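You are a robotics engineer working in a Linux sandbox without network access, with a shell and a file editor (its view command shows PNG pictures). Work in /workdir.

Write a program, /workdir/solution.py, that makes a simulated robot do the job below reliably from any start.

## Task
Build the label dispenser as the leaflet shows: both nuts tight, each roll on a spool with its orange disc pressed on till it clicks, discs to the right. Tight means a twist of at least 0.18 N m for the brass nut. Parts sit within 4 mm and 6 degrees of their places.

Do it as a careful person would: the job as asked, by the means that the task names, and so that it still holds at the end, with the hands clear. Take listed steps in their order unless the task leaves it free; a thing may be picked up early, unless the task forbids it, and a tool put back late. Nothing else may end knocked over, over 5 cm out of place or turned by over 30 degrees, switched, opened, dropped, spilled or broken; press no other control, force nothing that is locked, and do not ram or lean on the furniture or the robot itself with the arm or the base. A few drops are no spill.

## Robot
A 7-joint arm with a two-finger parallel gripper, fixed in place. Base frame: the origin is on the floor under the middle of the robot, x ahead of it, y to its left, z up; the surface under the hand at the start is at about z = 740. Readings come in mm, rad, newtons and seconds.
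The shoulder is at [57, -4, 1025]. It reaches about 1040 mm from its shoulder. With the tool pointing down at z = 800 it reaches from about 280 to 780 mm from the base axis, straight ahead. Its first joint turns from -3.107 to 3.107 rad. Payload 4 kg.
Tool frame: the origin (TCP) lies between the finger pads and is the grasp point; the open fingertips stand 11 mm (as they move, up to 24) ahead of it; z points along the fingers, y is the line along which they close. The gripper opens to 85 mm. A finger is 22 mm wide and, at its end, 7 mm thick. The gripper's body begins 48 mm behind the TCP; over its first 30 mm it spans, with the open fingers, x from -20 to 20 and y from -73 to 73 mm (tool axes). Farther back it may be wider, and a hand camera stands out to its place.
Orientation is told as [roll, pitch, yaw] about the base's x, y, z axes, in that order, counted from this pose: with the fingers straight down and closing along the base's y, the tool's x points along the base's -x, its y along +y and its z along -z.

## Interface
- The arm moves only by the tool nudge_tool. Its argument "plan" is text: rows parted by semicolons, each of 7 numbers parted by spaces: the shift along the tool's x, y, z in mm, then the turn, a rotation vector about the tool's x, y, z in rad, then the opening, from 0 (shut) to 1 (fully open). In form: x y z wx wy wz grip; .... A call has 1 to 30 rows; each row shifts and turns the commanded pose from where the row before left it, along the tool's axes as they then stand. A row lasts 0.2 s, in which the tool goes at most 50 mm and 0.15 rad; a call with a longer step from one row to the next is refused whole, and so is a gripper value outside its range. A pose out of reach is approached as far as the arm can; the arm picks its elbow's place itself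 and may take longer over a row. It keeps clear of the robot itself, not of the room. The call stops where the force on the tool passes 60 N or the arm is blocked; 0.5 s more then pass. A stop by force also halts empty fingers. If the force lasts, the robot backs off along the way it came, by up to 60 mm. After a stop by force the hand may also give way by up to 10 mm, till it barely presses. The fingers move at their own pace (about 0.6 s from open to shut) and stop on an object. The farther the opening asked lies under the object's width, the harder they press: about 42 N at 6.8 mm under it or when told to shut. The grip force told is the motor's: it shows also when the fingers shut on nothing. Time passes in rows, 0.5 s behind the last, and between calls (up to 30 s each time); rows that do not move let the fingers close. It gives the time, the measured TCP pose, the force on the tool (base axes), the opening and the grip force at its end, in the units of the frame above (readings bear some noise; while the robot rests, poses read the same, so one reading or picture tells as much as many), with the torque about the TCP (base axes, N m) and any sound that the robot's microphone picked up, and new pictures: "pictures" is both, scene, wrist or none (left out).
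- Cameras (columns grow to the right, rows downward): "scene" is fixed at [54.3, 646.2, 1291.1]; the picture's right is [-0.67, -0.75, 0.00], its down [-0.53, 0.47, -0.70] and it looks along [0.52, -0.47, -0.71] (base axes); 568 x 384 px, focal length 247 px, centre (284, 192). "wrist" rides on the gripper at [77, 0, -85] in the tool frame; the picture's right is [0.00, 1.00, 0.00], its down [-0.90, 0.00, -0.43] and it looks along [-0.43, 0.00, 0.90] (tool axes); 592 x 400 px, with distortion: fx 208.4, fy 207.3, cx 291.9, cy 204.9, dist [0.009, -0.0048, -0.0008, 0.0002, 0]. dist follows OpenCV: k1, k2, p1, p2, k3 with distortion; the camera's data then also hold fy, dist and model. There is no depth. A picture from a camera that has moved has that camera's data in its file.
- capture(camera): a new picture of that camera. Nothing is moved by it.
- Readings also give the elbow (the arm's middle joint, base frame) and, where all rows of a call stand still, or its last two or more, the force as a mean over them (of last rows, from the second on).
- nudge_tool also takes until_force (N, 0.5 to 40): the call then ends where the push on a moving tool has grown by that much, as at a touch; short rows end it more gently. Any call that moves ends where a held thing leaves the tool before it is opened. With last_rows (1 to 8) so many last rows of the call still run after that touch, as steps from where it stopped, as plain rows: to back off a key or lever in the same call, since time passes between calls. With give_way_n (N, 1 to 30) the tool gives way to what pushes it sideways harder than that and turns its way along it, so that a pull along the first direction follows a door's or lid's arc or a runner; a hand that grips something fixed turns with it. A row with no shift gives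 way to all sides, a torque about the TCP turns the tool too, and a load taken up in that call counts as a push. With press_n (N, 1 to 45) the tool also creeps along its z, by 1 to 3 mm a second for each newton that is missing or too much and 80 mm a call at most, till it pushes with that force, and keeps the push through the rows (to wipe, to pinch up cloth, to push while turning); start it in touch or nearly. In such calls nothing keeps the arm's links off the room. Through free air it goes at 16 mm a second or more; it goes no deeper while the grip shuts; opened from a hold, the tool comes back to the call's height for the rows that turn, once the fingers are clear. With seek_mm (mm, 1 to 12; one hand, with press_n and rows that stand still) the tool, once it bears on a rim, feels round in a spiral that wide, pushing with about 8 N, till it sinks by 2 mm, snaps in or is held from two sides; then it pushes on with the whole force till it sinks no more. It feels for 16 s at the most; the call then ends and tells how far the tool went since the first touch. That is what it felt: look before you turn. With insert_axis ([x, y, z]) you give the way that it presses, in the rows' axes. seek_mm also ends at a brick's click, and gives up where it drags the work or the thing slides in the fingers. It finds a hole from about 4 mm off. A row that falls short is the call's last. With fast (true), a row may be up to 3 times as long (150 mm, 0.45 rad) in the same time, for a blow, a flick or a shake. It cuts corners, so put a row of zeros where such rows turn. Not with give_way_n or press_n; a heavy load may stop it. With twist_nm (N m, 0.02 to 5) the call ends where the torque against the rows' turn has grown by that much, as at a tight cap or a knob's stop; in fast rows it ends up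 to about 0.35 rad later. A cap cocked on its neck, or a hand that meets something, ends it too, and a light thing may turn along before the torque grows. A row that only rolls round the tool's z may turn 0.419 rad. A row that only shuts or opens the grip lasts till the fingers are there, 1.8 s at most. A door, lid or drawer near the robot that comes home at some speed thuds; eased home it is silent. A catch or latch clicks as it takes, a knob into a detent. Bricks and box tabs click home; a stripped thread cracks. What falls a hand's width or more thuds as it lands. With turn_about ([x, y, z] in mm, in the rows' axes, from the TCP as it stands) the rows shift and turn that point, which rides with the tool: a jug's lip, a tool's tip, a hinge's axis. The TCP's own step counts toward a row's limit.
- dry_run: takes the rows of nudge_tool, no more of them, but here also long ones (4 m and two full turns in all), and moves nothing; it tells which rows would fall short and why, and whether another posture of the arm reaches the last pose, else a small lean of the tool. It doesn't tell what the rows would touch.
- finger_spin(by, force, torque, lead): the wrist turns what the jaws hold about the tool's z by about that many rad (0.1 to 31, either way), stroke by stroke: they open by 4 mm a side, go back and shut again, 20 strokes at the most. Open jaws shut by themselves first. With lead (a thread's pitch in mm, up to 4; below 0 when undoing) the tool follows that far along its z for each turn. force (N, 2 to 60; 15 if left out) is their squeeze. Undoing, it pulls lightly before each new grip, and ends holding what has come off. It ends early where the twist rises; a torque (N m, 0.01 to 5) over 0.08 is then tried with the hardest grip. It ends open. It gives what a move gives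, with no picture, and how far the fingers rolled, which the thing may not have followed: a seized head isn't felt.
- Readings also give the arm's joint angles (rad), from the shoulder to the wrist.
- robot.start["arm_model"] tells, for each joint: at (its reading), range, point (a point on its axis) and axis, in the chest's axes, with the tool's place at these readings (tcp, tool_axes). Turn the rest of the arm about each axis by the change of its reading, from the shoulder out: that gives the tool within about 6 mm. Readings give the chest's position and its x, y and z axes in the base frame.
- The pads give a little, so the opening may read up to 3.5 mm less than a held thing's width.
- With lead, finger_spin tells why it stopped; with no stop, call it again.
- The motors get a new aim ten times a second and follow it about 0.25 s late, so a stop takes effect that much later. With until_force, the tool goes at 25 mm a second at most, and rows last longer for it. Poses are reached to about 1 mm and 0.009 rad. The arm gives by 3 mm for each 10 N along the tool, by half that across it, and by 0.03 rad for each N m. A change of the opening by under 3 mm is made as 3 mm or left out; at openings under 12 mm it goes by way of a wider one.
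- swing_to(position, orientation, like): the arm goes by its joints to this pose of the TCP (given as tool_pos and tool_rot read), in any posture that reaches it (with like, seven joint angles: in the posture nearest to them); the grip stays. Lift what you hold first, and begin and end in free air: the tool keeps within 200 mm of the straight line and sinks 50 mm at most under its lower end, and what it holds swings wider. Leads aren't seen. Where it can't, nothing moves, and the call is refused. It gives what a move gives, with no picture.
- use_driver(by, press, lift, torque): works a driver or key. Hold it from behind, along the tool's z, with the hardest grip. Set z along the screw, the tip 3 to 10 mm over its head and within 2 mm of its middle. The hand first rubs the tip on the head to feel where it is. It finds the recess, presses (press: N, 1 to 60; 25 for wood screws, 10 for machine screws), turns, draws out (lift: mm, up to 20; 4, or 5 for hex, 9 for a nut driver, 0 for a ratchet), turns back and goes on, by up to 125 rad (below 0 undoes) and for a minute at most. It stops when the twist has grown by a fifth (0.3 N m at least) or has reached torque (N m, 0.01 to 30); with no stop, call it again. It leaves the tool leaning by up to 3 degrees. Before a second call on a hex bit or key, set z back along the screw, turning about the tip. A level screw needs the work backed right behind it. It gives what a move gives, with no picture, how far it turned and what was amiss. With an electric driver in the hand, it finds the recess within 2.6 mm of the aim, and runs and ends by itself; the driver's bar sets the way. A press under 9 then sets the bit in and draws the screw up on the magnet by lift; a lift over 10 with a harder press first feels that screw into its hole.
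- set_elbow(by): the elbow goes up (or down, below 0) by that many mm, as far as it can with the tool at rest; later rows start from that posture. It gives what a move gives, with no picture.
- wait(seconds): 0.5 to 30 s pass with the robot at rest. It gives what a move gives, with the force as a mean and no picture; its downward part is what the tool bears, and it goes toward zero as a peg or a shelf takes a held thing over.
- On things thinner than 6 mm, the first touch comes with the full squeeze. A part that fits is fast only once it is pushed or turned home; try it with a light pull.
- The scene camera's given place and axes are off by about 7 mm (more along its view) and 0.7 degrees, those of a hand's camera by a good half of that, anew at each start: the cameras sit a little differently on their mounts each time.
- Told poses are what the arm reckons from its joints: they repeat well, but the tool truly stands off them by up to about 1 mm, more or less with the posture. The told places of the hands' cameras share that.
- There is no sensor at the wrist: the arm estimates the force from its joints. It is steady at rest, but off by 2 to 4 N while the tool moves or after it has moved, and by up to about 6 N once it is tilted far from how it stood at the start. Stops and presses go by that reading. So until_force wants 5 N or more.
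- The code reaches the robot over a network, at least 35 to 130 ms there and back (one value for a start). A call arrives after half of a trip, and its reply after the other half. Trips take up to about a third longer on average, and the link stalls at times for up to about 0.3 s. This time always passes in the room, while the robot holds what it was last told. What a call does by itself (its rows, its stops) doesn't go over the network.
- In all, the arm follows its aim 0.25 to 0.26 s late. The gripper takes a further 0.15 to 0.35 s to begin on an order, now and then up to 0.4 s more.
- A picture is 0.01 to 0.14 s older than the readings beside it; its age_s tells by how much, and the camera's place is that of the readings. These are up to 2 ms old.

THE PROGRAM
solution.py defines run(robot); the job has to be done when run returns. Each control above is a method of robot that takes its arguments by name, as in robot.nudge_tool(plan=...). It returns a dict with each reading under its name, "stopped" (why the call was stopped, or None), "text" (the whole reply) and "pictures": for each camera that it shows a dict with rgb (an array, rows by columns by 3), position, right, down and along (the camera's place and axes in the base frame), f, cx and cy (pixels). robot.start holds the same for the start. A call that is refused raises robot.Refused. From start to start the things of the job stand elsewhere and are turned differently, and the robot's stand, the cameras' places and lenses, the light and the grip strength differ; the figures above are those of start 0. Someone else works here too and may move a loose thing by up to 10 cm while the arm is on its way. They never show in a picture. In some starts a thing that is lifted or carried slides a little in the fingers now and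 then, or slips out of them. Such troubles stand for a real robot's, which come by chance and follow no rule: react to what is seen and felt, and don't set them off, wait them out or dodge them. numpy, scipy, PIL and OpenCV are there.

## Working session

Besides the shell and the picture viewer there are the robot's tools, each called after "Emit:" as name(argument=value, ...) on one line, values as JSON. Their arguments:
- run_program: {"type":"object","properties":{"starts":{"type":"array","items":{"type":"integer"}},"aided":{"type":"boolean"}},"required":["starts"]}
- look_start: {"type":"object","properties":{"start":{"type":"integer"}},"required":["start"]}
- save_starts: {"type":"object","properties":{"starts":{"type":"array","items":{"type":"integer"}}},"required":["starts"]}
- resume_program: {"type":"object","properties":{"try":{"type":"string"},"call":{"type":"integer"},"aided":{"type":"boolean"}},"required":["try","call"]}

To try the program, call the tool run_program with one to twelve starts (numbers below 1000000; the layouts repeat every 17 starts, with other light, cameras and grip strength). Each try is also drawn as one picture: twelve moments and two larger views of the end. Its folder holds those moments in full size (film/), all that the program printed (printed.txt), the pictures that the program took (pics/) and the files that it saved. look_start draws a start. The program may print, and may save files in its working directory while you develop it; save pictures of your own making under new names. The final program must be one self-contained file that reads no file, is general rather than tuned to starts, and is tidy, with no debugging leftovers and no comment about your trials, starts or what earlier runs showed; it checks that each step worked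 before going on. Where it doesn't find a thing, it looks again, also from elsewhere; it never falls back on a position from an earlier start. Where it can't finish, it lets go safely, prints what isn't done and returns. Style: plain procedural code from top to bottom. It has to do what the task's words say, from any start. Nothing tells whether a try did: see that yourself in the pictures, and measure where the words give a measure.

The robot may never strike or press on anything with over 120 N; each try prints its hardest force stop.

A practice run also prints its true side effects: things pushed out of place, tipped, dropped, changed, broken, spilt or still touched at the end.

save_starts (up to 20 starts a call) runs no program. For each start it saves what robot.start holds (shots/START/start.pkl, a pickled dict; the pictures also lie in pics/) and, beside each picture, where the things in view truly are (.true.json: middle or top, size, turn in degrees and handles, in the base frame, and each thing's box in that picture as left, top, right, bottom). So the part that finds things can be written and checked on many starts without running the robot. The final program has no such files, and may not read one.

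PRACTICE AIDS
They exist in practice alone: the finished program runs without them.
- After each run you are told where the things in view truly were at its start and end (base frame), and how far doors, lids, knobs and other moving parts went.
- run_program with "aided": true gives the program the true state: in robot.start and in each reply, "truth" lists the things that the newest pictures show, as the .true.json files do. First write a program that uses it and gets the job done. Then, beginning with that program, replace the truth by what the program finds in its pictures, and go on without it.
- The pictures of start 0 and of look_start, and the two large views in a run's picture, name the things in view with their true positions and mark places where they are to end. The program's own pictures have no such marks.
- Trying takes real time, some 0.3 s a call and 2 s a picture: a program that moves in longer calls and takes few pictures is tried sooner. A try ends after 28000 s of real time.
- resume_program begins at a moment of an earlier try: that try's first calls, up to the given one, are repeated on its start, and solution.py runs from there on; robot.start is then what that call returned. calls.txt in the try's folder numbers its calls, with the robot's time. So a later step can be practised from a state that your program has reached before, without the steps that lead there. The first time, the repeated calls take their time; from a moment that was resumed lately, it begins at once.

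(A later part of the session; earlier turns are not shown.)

View /workdir/tmp/b.png

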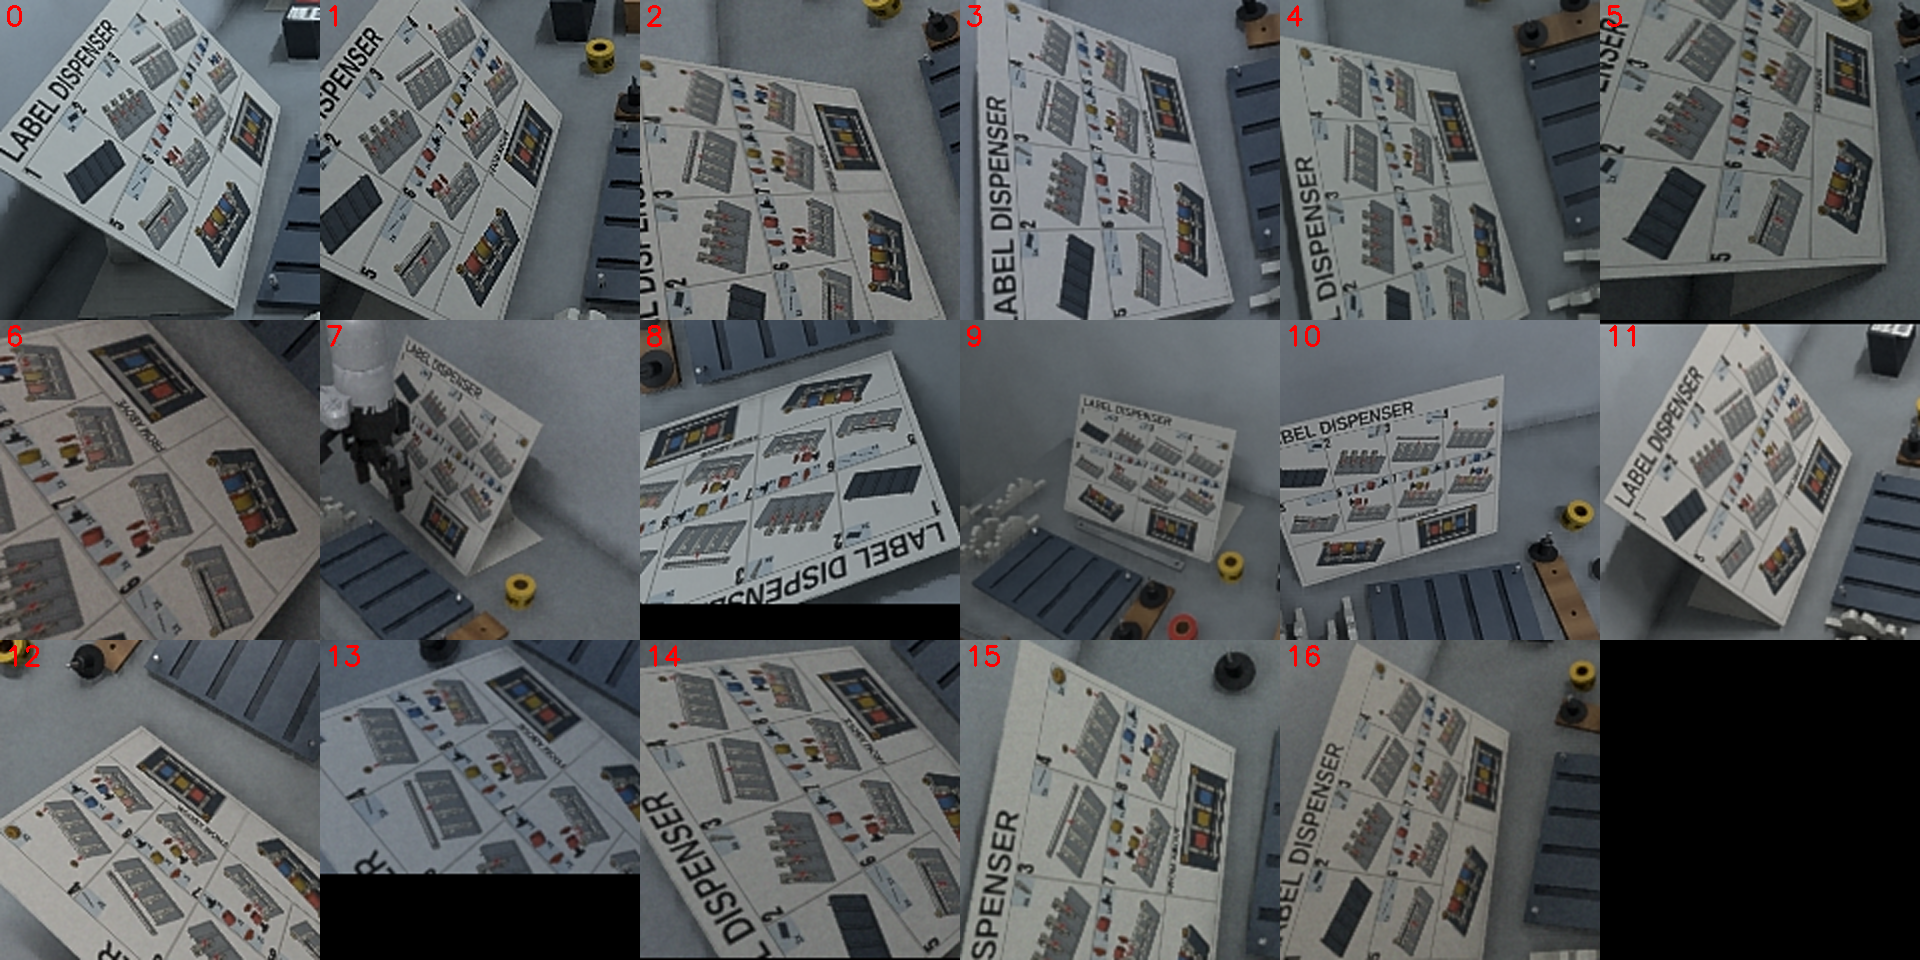

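Emit:
run_program(starts=[100,101,102,103,104,105,106,107,108,109,110,111])

```text
start 100: the program ran to its end; ended at 1244 s after 657 calls; force stops 0; side effects: none; picture: runs/023_start100/film.png
truly, at the start (base frame, mm): dispenser base middle [507.0, 422.0, 763.0], turned -45.0 degrees; side plate middle [229.0, 654.0, 769.0], turned -46.0 degrees; side plate middle [301.0, 645.0, 769.0], turned -48.0 degrees; side plate middle [298.0, 573.0, 769.0], turned -40.0 degrees; side plate middle [356.0, 567.0, 769.0], turned -45.0 degrees; locking bar middle [409.0, 328.0, 746.0], turned -43.0 degrees; steel rod middle [328.0, 310.0, 757.0], turned 38.0 degrees; rubber rod middle [294.0, 283.0, 757.0], turned 38.0 degrees; spool middle [537.0, 160.0, 780.0], turned -45.0 degrees; red label roll middle [614.0, 61.0, 760.0], turned -39.0 degrees; spool middle [601.0, 223.0, 780.0], turned -45.0 degrees; yellow label roll middle [760.0, 202.0, 760.0], turned 144.0 degrees; spool middle [780.0, 376.0, 773.0], turned -42.0 degrees; blue label roll middle [678.0, 143.0, 760.0], turned -46.0 degrees; brass nut middle [98.0, 495.0, 747.0], turned -142.0 degrees; brass nut middle [152.0, 389.0, 747.0], turned 145.0 degrees
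truly, at the end (base frame, mm): dispenser base middle [508.0, 422.0, 763.0], turned -45.0 degrees; side plate middle [434.0, 494.0, 777.0], turned -44.0 degrees; side plate middle [483.0, 446.0, 777.0], turned -45.0 degrees; side plate middle [532.0, 398.0, 777.0], turned -44.0 degrees; side plate middle [581.0, 349.0, 777.0], turned -45.0 degrees; locking bar middle [552.0, 468.0, 768.0], turned 136.0 degrees; steel rod middle [465.0, 378.0, 775.0], turned 45.0 degrees; rubber rod middle [483.0, 396.0, 775.0], turned 45.0 degrees; spool middle [463.0, 473.0, 794.0], turned -135.0 degrees; red label roll middle [463.0, 472.0, 793.0], turned 45.0 degrees; spool middle [512.0, 425.0, 794.0], turned -134.0 degrees; yellow label roll middle [513.0, 424.0, 793.0], turned 45.0 degrees; spool middle [560.0, 376.0, 794.0], turned -135.0 degrees; blue label roll middle [561.0, 376.0, 793.0], turned 45.0 degrees; brass nut middle [650.0, 371.0, 781.0], turned 75.0 degrees; brass nut middle [455.0, 563.0, 781.0], turned 175.0 degrees
A nut holds 0.32 N m.
A nut holds 0.54 N m.
A nut holds 0.43 N m.
The dispenser is built.

start 101: the program ran to its end; ended at 982 s after 481 calls; force stops 0; side effects: none; picture: runs/023_start101/film.png
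truly, at the start (base frame, mm): dispenser base middle [413.0, 426.0, 763.0], turned -45.0 degrees; side plate middle [210.0, 695.0, 769.0], turned -48.0 degrees; side plate middle [236.0, 661.0, 769.0], turned -45.0 degrees; side plate middle [253.0, 613.0, 769.0], turned -40.0 degrees; side plate middle [266.0, 556.0, 769.0], turned -36.0 degrees; locking bar middle [299.0, 332.0, 746.0], turned 132.0 degrees; steel rod middle [238.0, 310.0, 757.0], turned 43.0 degrees; rubber rod middle [206.0, 279.0, 757.0], turned 43.0 degrees; spool middle [493.0, 188.0, 780.0], turned -52.0 degrees; red label roll middle [615.0, 80.0, 760.0], turned -130.0 degrees; spool middle [564.0, 243.0, 780.0], turned -52.0 degrees; yellow label roll middle [692.0, 232.0, 760.0], turned 78.0 degrees; spool middle [636.0, 298.0, 780.0], turned -52.0 degrees; blue label roll middle [520.0, -12.0, 760.0], turned 142.0 degrees; brass nut middle [6.0, 502.0, 747.0], turned 94.0 degrees; brass nut middle [71.0, 435.0, 747.0], turned 153.0 degrees
truly, at the end (base frame, mm): dispenser base middle [413.0, 426.0, 763.0], turned -45.0 degrees; side plate middle [340.0, 500.0, 777.0], turned -44.0 degrees; side plate middle [389.0, 451.0, 777.0], turned -45.0 degrees; side plate middle [438.0, 402.0, 777.0], turned -45.0 degrees; side plate middle [487.0, 354.0, 777.0], turned -45.0 degrees; locking bar middle [459.0, 472.0, 768.0], turned 135.0 degrees; steel rod middle [370.0, 384.0, 775.0], turned 45.0 degrees; rubber rod middle [389.0, 402.0, 775.0], turned 45.0 degrees; spool middle [493.0, 188.0, 780.0], turned -52.0 degrees; red label roll middle [615.0, 80.0, 760.0], turned -130.0 degrees; spool middle [564.0, 243.0, 780.0], turned -52.0 degrees; yellow label roll middle [692.0, 232.0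, 760.0], turned 78.0 degrees; spool middle [636.0, 298.0, 780.0], turned -52.0 degrees; blue label roll middle [520.0, -12.0, 760.0], turned 142.0 degrees; brass nut middle [556.0, 376.0, 781.0], turned -61.0 degrees; brass nut middle [361.0, 568.0, 781.0], turned 161.0 degrees
A nut holds 0.37 N m.
A nut holds 0.35 N m.
A nut holds 0.32 N m.
Giving up: the spool is nowhere to be seen.
Not done: the red roll, the yellow roll, the blue roll, the last check.

start 102: the program ran to its end; ended at 1491 s after 762 calls; force stops 0; side effects: none; picture: runs/023_start102/film.png
truly, at the start (base frame, mm): dispenser base middle [469.0, 405.0, 763.0], turned -45.0 degrees; side plate middle [187.0, 609.0, 769.0], turned -41.0 degrees; side plate middle [239.0, 585.0, 769.0], turned -57.0 degrees; side plate middle [288.0, 559.0, 769.0], turned -45.0 degrees; side plate middle [312.0, 528.0, 769.0], turned -52.0 degrees; locking bar middle [371.0, 298.0, 746.0], turned -36.0 degrees; steel rod middle [339.0, 210.0, 757.0], turned 41.0 degrees; rubber rod middle [306.0, 181.0, 757.0], turned 41.0 degrees; spool middle [510.0, 150.0, 780.0], turned -48.0 degrees; red label roll middle [649.0, 35.0, 760.0], turned 129.0 degrees; spool middle [576.0, 210.0, 780.0], turned -48.0 degrees; yellow label roll middle [709.0, 153.0, 760.0], turned 80.0 degrees; spool middle [643.0, 270.0, 780.0], turned -48.0 degrees; blue label roll middle [540.0, 46.0, 760.0], turned 162.0 degrees; brass nut middle [38.0, 452.0, 747.0], turned 39.0 degrees; brass nut middle [204.0, 301.0, 747.0], turned -89.0 degrees
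truly, at the end (base frame, mm): dispenser base middle [470.0, 405.0, 763.0], turned -45.0 degrees; side plate middle [397.0, 478.0, 777.0], turned -45.0 degrees; side plate middle [445.0, 430.0, 777.0], turned -45.0 degrees; side plate middle [494.0, 381.0, 777.0], turned -45.0 degrees; side plate middle [542.0, 332.0, 777.0], turned -45.0 degrees; locking bar middle [515.0, 449.0, 768.0], turned 135.0 degrees; steel rod middle [426.0, 362.0, 775.0], turned 45.0 degrees; rubber rod middle [444.0, 381.0, 775.0], turned 45.0 degrees; spool middle [425.0, 457.0, 794.0], turned -135.0 degrees; red label roll middle [425.0, 456.0, 793.0], turned 44.0 degrees; spool middle [474.0, 408.0, 794.0], turned -135.0 degrees; yellow label roll middle [475.0, 408.0, 793.0], turned -135.0 degrees; spool middle [522.0, 359.0, 794.0], turned 44.0 degrees; blue label roll middle [522.0, 359.0, 793.0], turned 44.0 degrees; brass nut middle [612.0, 352.0, 781.0], turned -38.0 degrees; brass nut middle [419.0, 547.0, 781.0], turned -66.0 degrees
Trying again: the plate slipped out of the fingers.
Trying again: the plate slipped out of the fingers.
A nut holds 0.39 N m.
A nut holds 0.44 N m.
A nut holds 0.42 N m.
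Trying again: the blue unit slipped out of the fingers.
The dispenser is built.

start 103: the program ran to its end; ended at 1295 s after 703 calls; force stops 0; side effects: none; picture: runs/023_start103/film.png
truly, at the start (base frame, mm): dispenser base middle [517.0, 366.0, 763.0], turned -46.0 degrees; side plate middle [317.0, 651.0, 769.0], turned -45.0 degrees; side plate middle [327.0, 613.0, 769.0], turned -46.0 degrees; side plate middle [385.0, 601.0, 769.0], turned -49.0 degrees; side plate middle [432.0, 557.0, 769.0], turned -46.0 degrees; locking bar middle [424.0, 290.0, 746.0], turned -44.0 degrees; steel rod middle [379.0, 256.0, 757.0], turned 53.0 degrees; rubber rod middle [353.0, 221.0, 757.0], turned 53.0 degrees; spool middle [577.0, 125.0, 780.0], turned -48.0 degrees; red label roll middle [739.0, 89.0, 760.0], turned -30.0 degrees; spool middle [644.0, 186.0, 780.0], turned -48.0 degrees; yellow label roll middle [851.0, 211.0, 760.0], turned 51.0 degrees; spool middle [710.0, 247.0, 780.0], turned -48.0 degrees; blue label roll middle [668.0, 8.0, 760.0], turned 160.0 degrees; brass nut middle [114.0, 479.0, 747.0], turned 139.0 degrees; brass nut middle [205.0, 343.0, 747.0], turned -55.0 degrees
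truly, at the end (base frame, mm): dispenser base middle [517.0, 366.0, 763.0], turned -46.0 degrees; side plate middle [445.0, 441.0, 777.0], turned -46.0 degrees; side plate middle [493.0, 391.0, 777.0], turned -46.0 degrees; side plate middle [541.0, 341.0, 777.0], turned -46.0 degrees; side plate middle [589.0, 292.0, 777.0], turned -46.0 degrees; locking bar middle [563.0, 409.0, 768.0], turned 134.0 degrees; steel rod middle [473.0, 324.0, 775.0], turned 44.0 degrees; rubber rod middle [491.0, 342.0, 775.0], turned 44.0 degrees; spool middle [472.0, 419.0, 794.0], turned -136.0 degrees; red label roll middle [472.0, 419.0, 793.0], turned 44.0 degrees; spool middle [521.0, 369.0, 794.0], turned -136.0 degrees; yellow label roll middle [522.0, 368.0, 793.0], turned 44.0 degrees; spool middle [570.0, 320.0, 794.0], turned -136.0 degrees; blue label roll middle [570.0, 319.0, 793.0], turned 44.0 degrees; brass nut middle [659.0, 312.0, 781.0], turned 13.0 degrees; brass nut middle [468.0, 509.0, 781.0], turned -71.0 degrees
A nut holds 0.25 N m.
A nut holds 0.32 N m.
A nut holds 0.33 N m.
Trying again: the rubber rod has been moved.
The dispenser is built.

start 104: the program ran to its end; ended at 1246 s after 645 calls; force stops 0; side effects: none; picture: runs/023_start104/film.png
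truly, at the start (base frame, mm): dispenser base middle [570.0, 412.0, 763.0], turned -45.0 degrees; side plate middle [328.0, 686.0, 769.0], turned -35.0 degrees; side plate middle [349.0, 628.0, 769.0], turned -40.0 degrees; side plate middle [406.0, 601.0, 769.0], turned -42.0 degrees; side plate middle [442.0, 586.0, 769.0], turned -45.0 degrees; locking bar middle [473.0, 309.0, 746.0], turned -39.0 degrees; steel rod middle [395.0, 281.0, 757.0], turned 47.0 degrees; rubber rod middle [365.0, 248.0, 757.0], turned 47.0 degrees; spool middle [608.0, 160.0, 780.0], turned -45.0 degrees; red label roll middle [811.0, 95.0, 760.0], turned -53.0 degrees; spool middle [672.0, 223.0, 780.0], turned -45.0 degrees; yellow label roll middle [869.0, 269.0, 760.0], turned -58.0 degrees; spool middle [735.0, 287.0, 780.0], turned -45.0 degrees; blue label roll middle [685.0, -13.0, 760.0], turned -104.0 degrees; brass nut middle [198.0, 489.0, 747.0], turned -18.0 degrees; brass nut middle [204.0, 391.0, 747.0], turned 147.0 degrees
truly, at the end (base frame, mm): dispenser base middle [570.0, 412.0, 763.0], turned -46.0 degrees; side plate middle [498.0, 487.0, 777.0], turned -46.0 degrees; side plate middle [546.0, 438.0, 777.0], turned -46.0 degrees; side plate middle [595.0, 388.0, 777.0], turned -45.0 degrees; side plate middle [643.0, 339.0, 777.0], turned -45.0 degrees; locking bar middle [617.0, 457.0, 768.0], turned -46.0 degrees; steel rod middle [527.0, 370.0, 775.0], turned 45.0 degrees; rubber rod middle [546.0, 387.0, 775.0], turned 44.0 degrees; spool middle [527.0, 465.0, 794.0], turned -136.0 degrees; red label roll middle [527.0, 464.0, 793.0], turned -136.0 degrees; spool middle [575.0, 415.0, 794.0], turned -135.0 degrees; yellow label roll middle [576.0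, 414.0, 793.0], turned -135.0 degrees; spool middle [624.0, 366.0, 794.0], turned -135.0 degrees; blue label roll middle [625.0, 366.0, 793.0], turned -135.0 degrees; brass nut middle [520.0, 555.0, 781.0], turned -87.0 degrees; brass nut middle [712.0, 359.0, 781.0], turned 17.0 degrees
A nut holds 0.40 N m.
A nut holds 0.33 N m.
A nut holds 0.33 N m.
The dispenser is built.

start 105: the program ran to its end; ended at 1263 s after 683 calls; force stops 0; side effects: none; picture: runs/023_start105/film.png
truly, at the start (base frame, mm): dispenser base middle [445.0, 470.0, 763.0], turned -43.0 degrees; side plate middle [227.0, 711.0, 769.0], turned -39.0 degrees; side plate middle [240.0, 657.0, 769.0], turned -47.0 degrees; side plate middle [307.0, 644.0, 769.0], turned -44.0 degrees; side plate middle [317.0, 603.0, 769.0], turned -47.0 degrees; locking bar middle [358.0, 389.0, 746.0], turned -44.0 degrees; steel rod middle [320.0, 297.0, 757.0], turned 53.0 degrees; rubber rod middle [293.0, 262.0, 757.0], turned 53.0 degrees; spool middle [480.0, 203.0, 780.0], turned -47.0 degrees; red label roll middle [628.0, 145.0, 760.0], turned 76.0 degrees; spool middle [546.0, 264.0, 780.0], turned -47.0 degrees; yellow label roll middle [752.0, 173.0, 760.0], turned -76.0 degrees; spool middle [660.0, 299.0, 774.0], turned 91.0 degrees; blue label roll middle [523.0, 77.0, 760.0], turned -66.0 degrees; brass nut middle [68.0, 553.0, 747.0], turned -122.0 degrees; brass nut middle [141.0, 384.0, 747.0], turned -173.0 degrees
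truly, at the end (base frame, mm): dispenser base middle [445.0, 470.0, 763.0], turned -43.0 degrees; side plate middle [369.0, 541.0, 777.0], turned -43.0 degrees; side plate middle [420.0, 494.0, 777.0], turned -43.0 degrees; side plate middle [470.0, 447.0, 777.0], turned -43.0 degrees; side plate middle [521.0, 400.0, 777.0], turned -43.0 degrees; locking bar middle [489.0, 518.0, 768.0], turned -43.0 degrees; steel rod middle [404.0, 425.0, 775.0], turned 47.0 degrees; rubber rod middle [421.0, 445.0, 775.0], turned 47.0 degrees; spool middle [398.0, 520.0, 794.0], turned 48.0 degrees; red label roll middle [399.0, 519.0, 793.0], turned 48.0 degrees; spool middle [449.0, 473.0, 794.0], turned -133.0 degrees; yellow label roll middle [450.0, 473.0, 793.0], turned -133.0 degrees; spool middle [500.0, 426.0, 794.0], turned 47.0 degrees; blue label roll middle [501.0, 425.0, 793.0], turned 47.0 degrees; brass nut middle [589.0, 424.0, 781.0], turned 68.0 degrees; brass nut middle [388.0, 610.0, 781.0], turned -163.0 degrees
A nut holds 0.27 N m.
A nut holds 0.29 N m.
A nut holds 0.31 N m.
Trying again: the spool is not where it was.
The dispenser is built.

start 106: the program ran to its end; ended at 1167 s after 582 calls; force stops 0; side effects: none; picture: runs/023_start106/film.png
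truly, at the start (base frame, mm): dispenser base middle [473.0, 342.0, 763.0], turned -44.0 degrees; side plate middle [262.0, 626.0, 769.0], turned -47.0 degrees; side plate middle [285.0, 573.0, 769.0], turned -62.0 degrees; side plate middle [348.0, 561.0, 769.0], turned -45.0 degrees; side plate middle [352.0, 502.0, 769.0], turned -57.0 degrees; locking bar middle [366.0, 241.0, 746.0], turned -47.0 degrees; steel rod middle [331.0, 203.0, 757.0], turned 41.0 degrees; rubber rod middle [298.0, 174.0, 757.0], turned 41.0 degrees; spool middle [559.0, 67.0, 774.0], turned 39.0 degrees; red label roll middle [722.0, 18.0, 760.0], turned 155.0 degrees; spool middle [625.0, 131.0, 773.0], turned -67.0 degrees; yellow label roll middle [789.0, 193.0, 760.0], turned -159.0 degrees; spool middle [652.0, 236.0, 780.0], turned -44.0 degrees; blue label roll middle [602.0, -41.0, 760.0], turned -137.0 degrees; brass nut middle [95.0, 402.0, 747.0], turned 95.0 degrees; brass nut middle [170.0, 326.0, 747.0], turned -134.0 degrees
truly, at the end (base frame, mm): dispenser base middle [474.0, 343.0, 763.0], turned -44.0 degrees; side plate middle [400.0, 416.0, 777.0], turned -44.0 degrees; side plate middle [449.0, 367.0, 777.0], turned -44.0 degrees; side plate middle [498.0, 319.0, 777.0], turned -44.0 degrees; side plate middle [547.0, 271.0, 777.0], turned -44.0 degrees; locking bar middle [519.0, 389.0, 768.0], turned -44.0 degrees; steel rod middle [431.0, 299.0, 775.0], turned 45.0 degrees; rubber rod middle [450.0, 317.0, 775.0], turned 45.0 degrees; spool middle [528.0, 106.0, 780.0], turned 62.0 degrees; spool middle [590.0, 171.0, 780.0], turned -5.0 degrees; yellow label roll middle [789.0, 193.0, 760.0], turned -159.0 degrees; spool middle [652.0, 236.0, 780.0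], turned -44.0 degrees; blue label roll middle [602.0, -41.0, 760.0], turned -137.0 degrees; brass nut middle [616.0, 292.0, 781.0], turned 83.0 degrees; brass nut middle [420.0, 484.0, 781.0], turned -127.0 degrees; clip disc middle [173.0, 475.0, 748.0], turned 122.0 degrees
A nut holds 0.33 N m.
A nut holds 0.36 N m.
A nut holds 0.34 N m.
Trying again: the spool is not where it was.
Trying again: the spool slipped out of the fingers.
Giving up: the spool is nowhere to be seen.
Not done: the red roll, the yellow roll, the blue roll, the last check.

start 107: the program ran to its end; ended at 1611 s after 785 calls; force stops 0; side effects: none; picture: runs/023_start107/film.png
truly, at the start (base frame, mm): dispenser base middle [522.0, 472.0, 763.0], turned -39.0 degrees; side plate middle [299.0, 698.0, 769.0], turned -48.0 degrees; side plate middle [343.0, 678.0, 769.0], turned -43.0 degrees; side plate middle [361.0, 633.0, 769.0], turned -47.0 degrees; side plate middle [388.0, 603.0, 769.0], turned -47.0 degrees; locking bar middle [403.0, 373.0, 746.0], turned -41.0 degrees; steel rod middle [361.0, 337.0, 757.0], turned 49.0 degrees; rubber rod middle [332.0, 304.0, 757.0], turned 49.0 degrees; spool middle [602.0, 218.0, 780.0], turned -41.0 degrees; red label roll middle [762.0, 188.0, 760.0], turned -57.0 degrees; spool middle [660.0, 286.0, 780.0], turned -41.0 degrees; yellow label roll middle [856.0, 358.0, 760.0], turned -43.0 degrees; spool middle [719.0, 354.0, 780.0], turned -41.0 degrees; blue label roll middle [725.0, 112.0, 760.0], turned 35.0 degrees; brass nut middle [158.0, 539.0, 747.0], turned 132.0 degrees; brass nut middle [187.0, 435.0, 747.0], turned -46.0 degrees
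truly, at the end (base frame, mm): dispenser base middle [522.0, 472.0, 763.0], turned -39.0 degrees; side plate middle [443.0, 537.0, 777.0], turned -39.0 degrees; side plate middle [496.0, 494.0, 777.0], turned -39.0 degrees; side plate middle [550.0, 450.0, 777.0], turned -39.0 degrees; side plate middle [603.0, 407.0, 777.0], turned -39.0 degrees; locking bar middle [562.0, 521.0, 768.0], turned -39.0 degrees; steel rod middle [485.0, 424.0, 775.0], turned 51.0 degrees; rubber rod middle [501.0, 445.0, 775.0], turned 51.0 degrees; spool middle [473.0, 518.0, 794.0], turned -129.0 degrees; red label roll middle [474.0, 518.0, 793.0], turned -129.0 degrees; spool middle [527.0, 475.0, 794.0], turned -129.0 degrees; yellow label roll middle [528.0, 474.0, 793.0], turned -129.0 degrees; spool middle [580.0, 431.0, 794.0], turned -129.0 degrees; blue label roll middle [581.0, 431.0, 793.0], turned 51.0 degrees; brass nut middle [457.0, 608.0, 781.0], turned 56.0 degrees; brass nut middle [669.0, 435.0, 781.0], turned -169.0 degrees
Trying again: the plate slipped out of the fingers.
Trying again: the plate slipped out of the fingers.
Trying again: the plate slipped out of the fingers.
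A nut holds 0.30 N m.
A nut holds 0.45 N m.
A nut holds 0.44 N m.
The dispenser is built.

start 108: the program ran to its end; ended at 1308 s after 690 calls; force stops 0; side effects: none; picture: runs/023_start108/film.png
truly, at the start (base frame, mm): dispenser base middle [381.0, 451.0, 763.0], turned -43.0 degrees; side plate middle [132.0, 703.0, 769.0], turned -36.0 degrees; side plate middle [205.0, 695.0, 769.0], turned -58.0 degrees; side plate middle [204.0, 623.0, 769.0], turned -47.0 degrees; side plate middle [231.0, 568.0, 769.0], turned -44.0 degrees; locking bar middle [298.0, 359.0, 746.0], turned -45.0 degrees; steel rod middle [260.0, 300.0, 757.0], turned 49.0 degrees; rubber rod middle [231.0, 267.0, 757.0], turned 49.0 degrees; spool middle [426.0, 206.0, 780.0], turned -46.0 degrees; red label roll middle [648.0, 136.0, 760.0], turned 141.0 degrees; spool middle [491.0, 268.0, 780.0], turned -46.0 degrees; yellow label roll middle [732.0, 355.0, 760.0], turned 100.0 degrees; spool middle [556.0, 331.0, 780.0], turned -46.0 degrees; blue label roll middle [490.0, 129.0, 760.0], turned 30.0 degrees; brass nut middle [-36.0, 536.0, 747.0], turned -56.0 degrees; brass nut middle [102.0, 411.0, 747.0], turned 15.0 degrees
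truly, at the end (base frame, mm): dispenser base middle [382.0, 451.0, 763.0], turned -43.0 degrees; side plate middle [306.0, 522.0, 777.0], turned -43.0 degrees; side plate middle [357.0, 475.0, 777.0], turned -43.0 degrees; side plate middle [407.0, 428.0, 777.0], turned -43.0 degrees; side plate middle [457.0, 381.0, 777.0], turned -43.0 degrees; locking bar middle [426.0, 497.0, 768.0], turned -44.0 degrees; steel rod middle [340.0, 407.0, 775.0], turned 47.0 degrees; rubber rod middle [358.0, 425.0, 775.0], turned 47.0 degrees; spool middle [335.0, 502.0, 794.0], turned -133.0 degrees; red label roll middle [336.0, 501.0, 793.0], turned 47.0 degrees; spool middle [387.0, 455.0, 794.0], turned -133.0 degrees; yellow label roll middle [387.0, 454.0, 793.0], turned 46.0 degrees; spool middle [437.0, 408.0, 794.0], turned -133.0 degrees; blue label roll middle [438.0, 407.0, 793.0], turned -133.0 degrees; brass nut middle [525.0, 403.0, 781.0], turned -91.0 degrees; brass nut middle [326.0, 592.0, 781.0], turned 46.0 degrees
Trying again: the nut slipped out of the fingers.
A nut holds 0.49 N m.
A nut holds 0.43 N m.
A nut holds 0.49 N m.
The dispenser is built.

start 109: the program ran to its end; ended at 1648 s after 863 calls; force stops 0; side effects: none; picture: runs/023_start109/film.png
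truly, at the start (base frame, mm): dispenser base middle [550.0, 1.0, 763.0], turned -88.0 degrees; side plate middle [524.0, 338.0, 769.0], turned -89.0 degrees; side plate middle [524.0, 292.0, 769.0], turned -99.0 degrees; side plate middle [529.0, 250.0, 769.0], turned -90.0 degrees; side plate middle [537.0, 201.0, 769.0], turned -83.0 degrees; locking bar middle [403.0, 10.0, 746.0], turned -91.0 degrees; steel rod middle [330.0, 27.0, 757.0], turned -6.0 degrees; rubber rod middle [287.0, 31.0, 757.0], turned -6.0 degrees; spool middle [437.0, -214.0, 780.0], turned -87.0 degrees; red label roll middle [448.0, -327.0, 760.0], turned 163.0 degrees; spool middle [527.0, -210.0, 780.0], turned -87.0 degrees; yellow label roll middle [721.0, -183.0, 760.0], turned -94.0 degrees; spool middle [596.0, -321.0, 773.0], turned 168.0 degrees; blue label roll middle [325.0, -360.0, 760.0], turned 103.0 degrees; brass nut middle [318.0, 294.0, 747.0], turned 121.0 degrees; brass nut middle [282.0, 234.0, 747.0], turned 131.0 degrees
truly, at the end (base frame, mm): dispenser base middle [549.0, 0.0, 763.0], turned -89.0 degrees; side plate middle [547.0, 104.0, 777.0], turned -88.0 degrees; side plate middle [549.0, 35.0, 777.0], turned -89.0 degrees; side plate middle [551.0, -34.0, 777.0], turned -89.0 degrees; side plate middle [552.0, -103.0, 777.0], turned -89.0 degrees; locking bar middle [614.0, 3.0, 768.0], turned 91.0 degrees; steel rod middle [489.0, -2.0, 775.0], turned -179.0 degrees; rubber rod middle [515.0, -1.0, 775.0], turned -179.0 degrees; spool middle [553.0, 68.0, 794.0], turned -178.0 degrees; red label roll middle [553.0, 68.0, 793.0], turned -179.0 degrees; spool middle [555.0, 0.0, 794.0], turned -179.0 degrees; yellow label roll middle [555.0,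 -1.0, 793.0], turned -179.0 degrees; spool middle [556.0, -70.0, 794.0], turned 1.0 degrees; blue label roll middle [556.0, -71.0, 793.0], turned 1.0 degrees; brass nut middle [610.0, 139.0, 781.0], turned 0.0 degrees; brass nut middle [617.0, -135.0, 781.0], turned 107.0 degrees
Trying again: the nut is not between the fingers.
Trying again: the nut is not between the fingers.
A nut holds 0.34 N m.
A nut holds 0.20 N m.
A nut holds 0.18 N m.
Trying again: the disc is not between the fingers.
The dispenser is built.

start 110: the program ran to its end; ended at 1282 s after 680 calls; force stops 0; side effects: none; picture: runs/023_start110/film.png
truly, at the start (base frame, mm): dispenser base middle [462.0, 382.0, 763.0], turned -46.0 degrees; side plate middle [266.0, 659.0, 769.0], turned -46.0 degrees; side plate middle [267.0, 600.0, 769.0], turned -46.0 degrees; side plate middle [276.0, 547.0, 769.0], turned -49.0 degrees; side plate middle [306.0, 521.0, 769.0], turned -44.0 degrees; locking bar middle [368.0, 295.0, 746.0], turned -43.0 degrees; steel rod middle [277.0, 270.0, 757.0], turned 45.0 degrees; rubber rod middle [246.0, 239.0, 757.0], turned 45.0 degrees; spool middle [511.0, 135.0, 780.0], turned -46.0 degrees; red label roll middle [663.0, 110.0, 760.0], turned -21.0 degrees; spool middle [576.0, 198.0, 780.0], turned -46.0 degrees; yellow label roll middle [773.0, 191.0, 760.0], turned -82.0 degrees; spool middle [641.0, 260.0, 780.0], turned -46.0 degrees; blue label roll middle [638.0, 18.0, 760.0], turned 142.0 degrees; brass nut middle [66.0, 366.0, 747.0], turned -91.0 degrees; brass nut middle [146.0, 364.0, 747.0], turned -117.0 degrees
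truly, at the end (base frame, mm): dispenser base middle [462.0, 382.0, 763.0], turned -46.0 degrees; side plate middle [391.0, 457.0, 777.0], turned -46.0 degrees; side plate middle [439.0, 407.0, 777.0], turned -46.0 degrees; side plate middle [486.0, 358.0, 777.0], turned -46.0 degrees; side plate middle [534.0, 308.0, 777.0], turned -46.0 degrees; locking bar middle [508.0, 425.0, 768.0], turned 134.0 degrees; steel rod middle [419.0, 339.0, 775.0], turned 44.0 degrees; rubber rod middle [438.0, 357.0, 775.0], turned 44.0 degrees; spool middle [419.0, 434.0, 794.0], turned -136.0 degrees; red label roll middle [419.0, 433.0, 793.0], turned -136.0 degrees; spool middle [466.0, 385.0, 794.0], turned -136.0 degrees; yellow label roll middle [467.0, 384.0, 793.0], turned -136.0 degrees; spool middle [514.0, 335.0, 794.0], turned -136.0 degrees; blue label roll middle [515.0, 334.0, 793.0], turned 44.0 degrees; brass nut middle [603.0, 327.0, 781.0], turned -131.0 degrees; brass nut middle [413.0, 525.0, 781.0], turned -103.0 degrees
A nut holds 0.32 N m.
A nut holds 0.19 N m.
A nut holds 0.24 N m.
The dispenser is built.

start 111: the program ran to its end; ended at 1193 s after 632 calls; force stops 0; side effects: none; picture: runs/023_start111/film.png
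truly, at the start (base frame, mm): dispenser base middle [520.0, 49.0, 763.0], turned -92.0 degrees; side plate middle [534.0, 400.0, 769.0], turned -90.0 degrees; side plate middle [673.0, 337.0, 769.0], turned -96.0 degrees; side plate middle [538.0, 287.0, 769.0], turned -92.0 degrees; side plate middle [566.0, 241.0, 769.0], turned -94.0 degrees; locking bar middle [658.0, -20.0, 746.0], turned 89.0 degrees; steel rod middle [373.0, 117.0, 757.0], turned 4.0 degrees; rubber rod middle [329.0, 114.0, 757.0], turned 4.0 degrees; spool middle [390.0, -162.0, 780.0], turned -88.0 degrees; red label roll middle [525.0, -252.0, 760.0], turned -29.0 degrees; spool middle [480.0, -159.0, 780.0], turned -88.0 degrees; yellow label roll middle [689.0, -272.0, 760.0], turned 96.0 degrees; spool middle [570.0, -157.0, 780.0], turned -88.0 degrees; blue label roll middle [428.0, -251.0, 760.0], turned -20.0 degrees; brass nut middle [304.0, 403.0, 747.0], turned -58.0 degrees; brass nut middle [266.0, 174.0, 747.0], turned -73.0 degrees
truly, at the end (base frame, mm): dispenser base middle [521.0, 49.0, 763.0], turned -92.0 degrees; side plate middle [525.0, 152.0, 777.0], turned -93.0 degrees; side plate middle [522.0, 83.0, 777.0], turned -92.0 degrees; side plate middle [520.0, 14.0, 777.0], turned -92.0 degrees; side plate middle [516.0, -54.0, 777.0], turned -92.0 degrees; locking bar middle [585.0, 46.0, 768.0], turned -92.0 degrees; steel rod middle [460.0, 51.0, 775.0], turned -2.0 degrees; rubber rod middle [486.0, 51.0, 775.0], turned 177.0 degrees; spool middle [526.0, 47.0, 794.0], turned 178.0 degrees; yellow label roll middle [526.0, 47.0, 793.0], turned 178.0 degrees; spool middle [523.0, -21.0, 794.0], turned 178.0 degrees; blue label roll middle [523.0, -22.0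, 793.0], turned 178.0 degrees; brass nut middle [579.0, -91.0, 781.0], turned -180.0 degrees; brass nut middle [590.0, 183.0, 781.0], turned -91.0 degrees; clip disc middle [522.0, -39.0, 794.0], turned -2.0 degrees; clip disc middle [525.0, 30.0, 794.0], turned 178.0 degrees
A nut holds 0.39 N m.
A nut holds 0.40 N m.
A nut holds 0.44 N m.
The dispenser is built.
```

View /workdir/runs/023_start101/film.png

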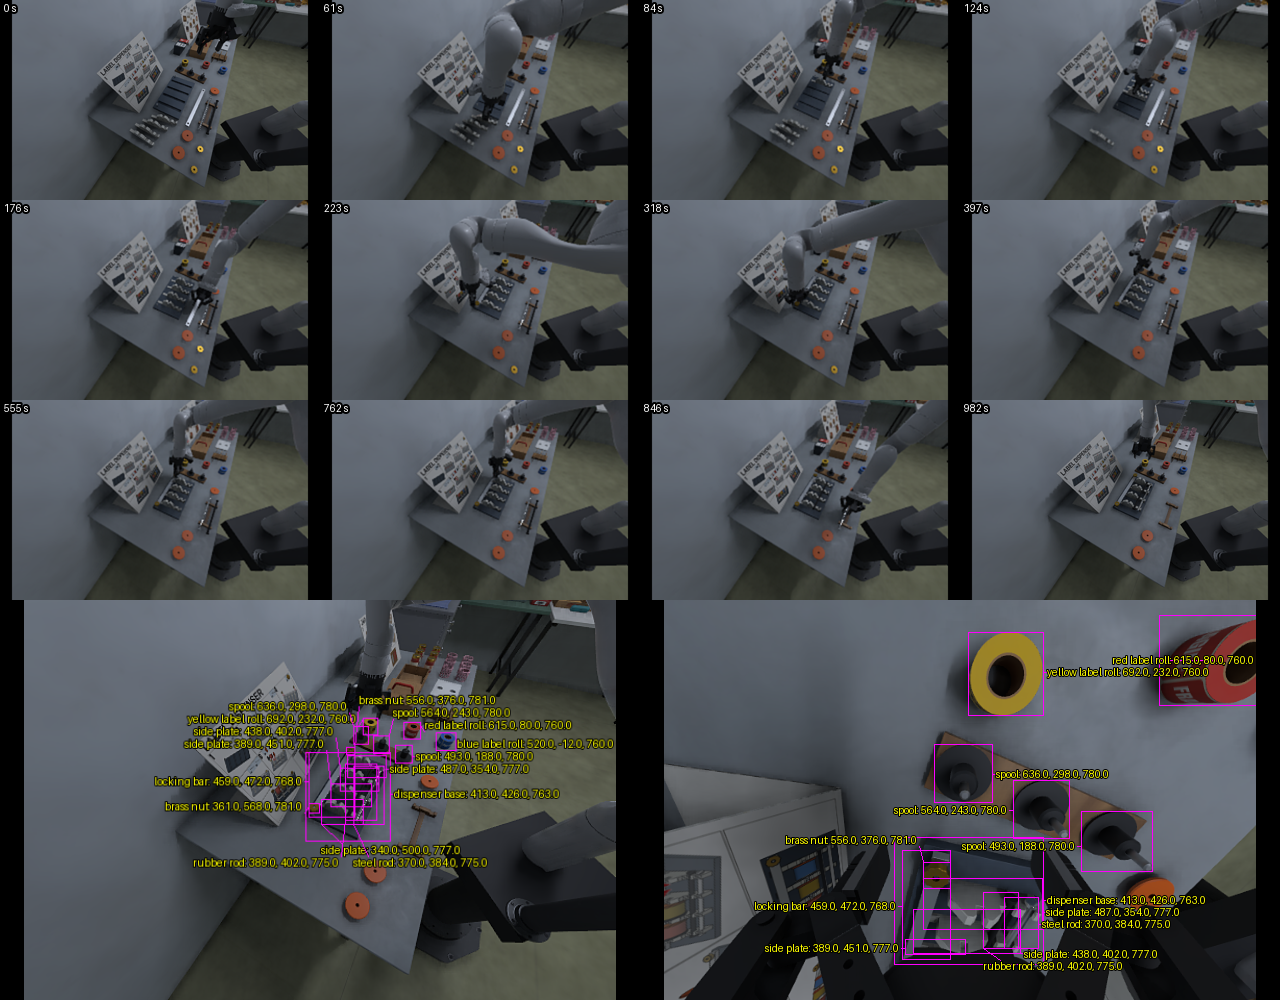

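```bash
cd /workdir && tail -75 runs/023_start101/calls.txt | cut -c1-130; ls runs/023_start101/pics | grep png | tail -32 | tr '\n' ' '
```

```text
407 820.4 s nudge_tool
408 821.5 s nudge_tool
409 823.1 s nudge_tool
410 823.2 s capture
411 825.2 s nudge_tool
412 825.4 s capture
413 828.4 s nudge_tool
414 828.5 s capture
415 831.6 s nudge_tool
416 833.1 s set_elbow
417 833.2 s capture
418 839.1 s nudge_tool
419 840.4 s set_elbow
420 840.6 s capture
421 842.9 s nudge_tool
422 844.1 s nudge_tool
423 844.2 s capture
424 846.1 s nudge_tool
425 847.4 s nudge_tool
426 849.9 s nudge_tool
427 850.0 s capture
428 852.0 s nudge_tool
429 852.9 s nudge_tool
430 855.6 s nudge_tool
431 857.2 s nudge_tool
432 858.2 s nudge_tool
433 860.3 s nudge_tool
434 860.5 s capture
435 866.5 s nudge_tool
436 867.7 s set_elbow
437 867.8 s capture
438 872.6 s nudge_tool
439 872.7 s capture
440 875.8 s nudge_tool
441 875.9 s capture
442 879.0 s nudge_tool
443 879.1 s capture
444 897.2 s nudge_tool
445 897.3 s capture
446 899.9 s nudge_tool
447 900.0 s capture
448 902.3 s nudge_tool
449 902.4 s capture
450 904.9 s nudge_tool
451 905.0 s capture
452 908.5 s nudge_tool
453 908.6 s capture
454 914.5 s nudge_tool
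455 916.0 s set_elbow
456 916.2 s capture
457 919.6 s nudge_tool
458 919.8 s capture
459 921.8 s nudge_tool
460 921.9 s capture
461 947.8 s nudge_tool
462 948.9 s set_elbow
463 949.1 s capture
464 952.9 s nudge_tool
465 953.0 s capture
466 956.2 s nudge_tool
467 956.4 s capture
468 961.8 s nudge_tool
469 961.9 s capture
470 965.0 s nudge_tool
471 965.1 s capture
472 968.1 s nudge_tool
473 968.3 s capture
474 973.6 s nudge_tool
475 973.8 s capture
476 977.0 s nudge_tool
477 977.2 s capture
478 980.2 s nudge_tool
479 980.4 s capture
480 981.4 s nudge_tool
481 982.2 s nudge_tool
443_wrist.png 447_wrist.png 452_wrist.png 459_wrist.png 461_wrist.png 463_wrist.png 466_wrist.png 469_wrist.png 472_wrist.png 477_wrist.png 484_wrist.png 487_wrist.png 489_wrist.png 491_wrist.png 493_wrist.png 496_wrist.png 498_wrist.png 500_wrist.png 502_wrist.png 504_wrist.png 507_wrist.png 509_wrist.png 511_wrist.png 515_wrist.png 517_wrist.png 519_wrist.png 521_wrist.png 523_wrist.png 525_wrist.png 527_wrist.png 529_wrist.png 531_wrist.png 
```

```bash
cd /workdir && cat dev.py; cat runs/023_start101/pics/003_wrist.json; ls runs/023_start101/pics | grep png | head -24 | tr '\n' ' '; head -45 runs/023_start101/calls.txt | tr '\n' ';'; nproc
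```

```text
import glob, pickle, os
for _f in sorted(glob.glob('/workdir/src/[a-y]_*.py')): exec(compile(open(_f).read(), _f, 'exec'))
np.set_printoptions(suppress=True, precision=2, linewidth=170)
def load(run): return pickle.load(open(glob.glob(f'/workdir/runs/{run}*/shots.pkl')[0], 'rb'))
def over(view, model, T, sc=3, crop=None, others=(), gamma=0.7):
    im = cv2.resize((255*(view['rgb'][:, :, ::-1]/255.)**gamma).astype('uint8'), None, fx=sc, fy=sc, interpolation=cv2.INTER_CUBIC)
    e = outline(placed(model, T), camera(view)[:3, 3], others); a = project(view, e[:, :3]); fr = sample(view['free'], a) > 0.9 if len(a) else []
    b = project(view, e[:, :3] + e[:, 3:]*0.3) - a; b /= np.linalg.norm(b, axis=1, keepdims=True) + 1e-9; a = (a + 0.5)*sc - 0.5
    for q, t, f in zip(a, b, fr):
        if abs(q).max() < 5000: cv2.line(im, tuple(np.int32(np.round((q - t*1.5)*16))), tuple(np.int32(np.round((q + t*1.5)*16))), (0, 0, 255) if f else (255, 0, 0), 1, cv2.LINE_AA, 4)
    if crop and len(a):
        w, h = crop if isinstance(crop, tuple) else (crop, crop); half = np.array([w, h])//2
        c = np.clip(np.median(a, 0).astype(int), half, np.array(im.shape[1::-1]) - half); im = im[c[1]-half[1]:c[1]+half[1], c[0]-half[0]:c[0]+half[0]]
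    return im.copy()
def label(im, t): cv2.putText(im, str(t), (3, 14), 0, 0.45, (0, 255, 255), 1); return im
def out(ims, cols, f='/workdir/tmp/a.png'):
    h = max(i.shape[0] for i in ims); w = max(i.shape[1] for i in ims)
    ims = [cv2.copyMakeBorder(i, 0, h-i.shape[0], 0, w-i.shape[1], cv2.BORDER_CONSTANT) for i in ims]
    while len(ims) % cols: ims.append(np.zeros_like(ims[0]))
    cv2.imwrite(f, np.vstack([np.hstack(ims[i:i+cols]) for i in range(0, len(ims), cols)]))
def one(name): return [(name, np.eye(4))]
def at(x, y, z, yaw=0): return pose((x, y, z), np.radians(yaw)*Z)
def xyz(T): return np.r_[T[:3, 3], np.degrees(heading(T[:3, 0]))]
def tune(name, make, P, cases, steps=(0.8, 0.4, 0.2, 0.1), spread=(1, 1, 0, 0, 0, 0)):
    """cases: [views, T, others]"""
    P = dict(P)
    def score(P):
        SHAPES[name] = make(**P); tot = 0; n = 0
        for views, T, others in cases:
            for v in views:
                s = scan(v, one(name), T, 3, others)
                if s: tot += (s['strength']*np.exp(-0.5*(s['offset']/0.6)**2)).max(1).sum(); n += len(s['at'])
        return tot/n
    for st in steps:
        SHAPES[name] = make(**P)
        for c in cases: c[1], q = fit(c[0], one(name), c[1], spread, others=c[2], reach=4)
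        best = score(P)
        for rep in range(2):
            for k in P:
                for d in (st, -st):
                    while True:
                        Q = dict(P); Q[k] = round(Q[k] + d, 2); s = score(Q)
                        if s > best: best, P = s, Q
                        else: break
    SHAPES[name] = make(**P); print(name, round(best, 3), P, [xyz(c[1]) for c in cases]); return P
import json, time
def truth(s): return json.load(open(f'/workdir/shots/{s % 17}/pics/000_scene.true.json'))['things']
def shots(run, start=''):
    f = open(sorted(glob.glob(f'/workdir/runs/{int(run):03d}_start{start if start != "" else "*"}/shots.pkl'))[0], 'rb'); o = []
    while True:
        try: o.append(pickle.load(f))
        except EOFError: return o
def vw(s):
    S['eye'] = s['state'].get('eye', pose((76.6, 0, -84.3), -0.4451 * Y) @ pose(turn=np.pi / 2 * Z))
    return make_view(s['pic'], s['width'])
log = print
def plain(s, sc=1.0, t=''):
    return label(cv2.resize((255*(s['pic']['rgb'][:, :, ::-1]/255.)**0.75).astype('uint8'), None, fx=sc, fy=sc, interpolation=cv2.INTER_AREA if sc < 1 else cv2.INTER_CUBIC), t)
{"position": [459.0, 471.9, 1044.3], "right": [0.712, -0.7022, -0.0], "down": [-0.632, -0.6409, 0.4354], "along": [-0.3057, -0.31, -0.9002], "f": 208.4, "cx": 291.9, "cy": 204.9, "fy": 207.3, "dist": [0.009, -0.0048, -0.0008, 0.0002, 0], "model": "radial", "age_s": 0.035}000_scene.png 000_wrist.png 003_wrist.png 005_wrist.png 008_wrist.png 010_wrist.png 013_wrist.png 017_wrist.png 020_wrist.png 022_wrist.png 025_wrist.png 028_wrist.png 034_wrist.png 042_wrist.png 045_wrist.png 049_wrist.png 054_wrist.png 063_wrist.png 065_wrist.png 069_wrist.png 074_wrist.png 082_wrist.png 084_wrist.png 088_wrist.png 1 5.3 s nudge_tool;2 5.5 s capture;3 8.7 s nudge_tool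;4 8.8 s capture;5 12.0 s nudge_tool;6 12.2 s capture;7 14.6 s nudge_tool;8 14.7 s capture;9 18.2 s nudge_tool;10 18.3 s capture;11 24.2 s nudge_tool;12 26.0 s set_elbow;13 26.1 s capture;14 29.5 s nudge_tool;15 29.7 s capture;16 31.9 s nudge_tool;17 32.0 s capture;18 60.9 s nudge_tool;19 61.0 s capture;20 64.2 s nudge_tool;21 65.2 s nudge_tool;22 65.4 s capture;23 68.2 s nudge_tool;24 69.5 s nudge_tool;25 73.5 s nudge_tool;26 73.7 s capture;27 75.8 s nudge_tool;28 76.7 s nudge_tool;29 79.3 s nudge_tool;30 80.5 s nudge_tool;31 82.3 s nudge_tool;32 84.2 s nudge_tool;33 84.4 s capture;34 87.5 s nudge_tool;35 87.6 s capture;36 90.4 s nudge_tool;37 91.5 s nudge_tool;38 91.6 s capture;39 94.4 s nudge_tool;40 96.0 s nudge_tool;41 99.4 s nudge_tool;42 99.6 s capture;43 101.5 s nudge_tool;44 102.3 s nudge_tool;45 105.0 s nudge_tool;2
```

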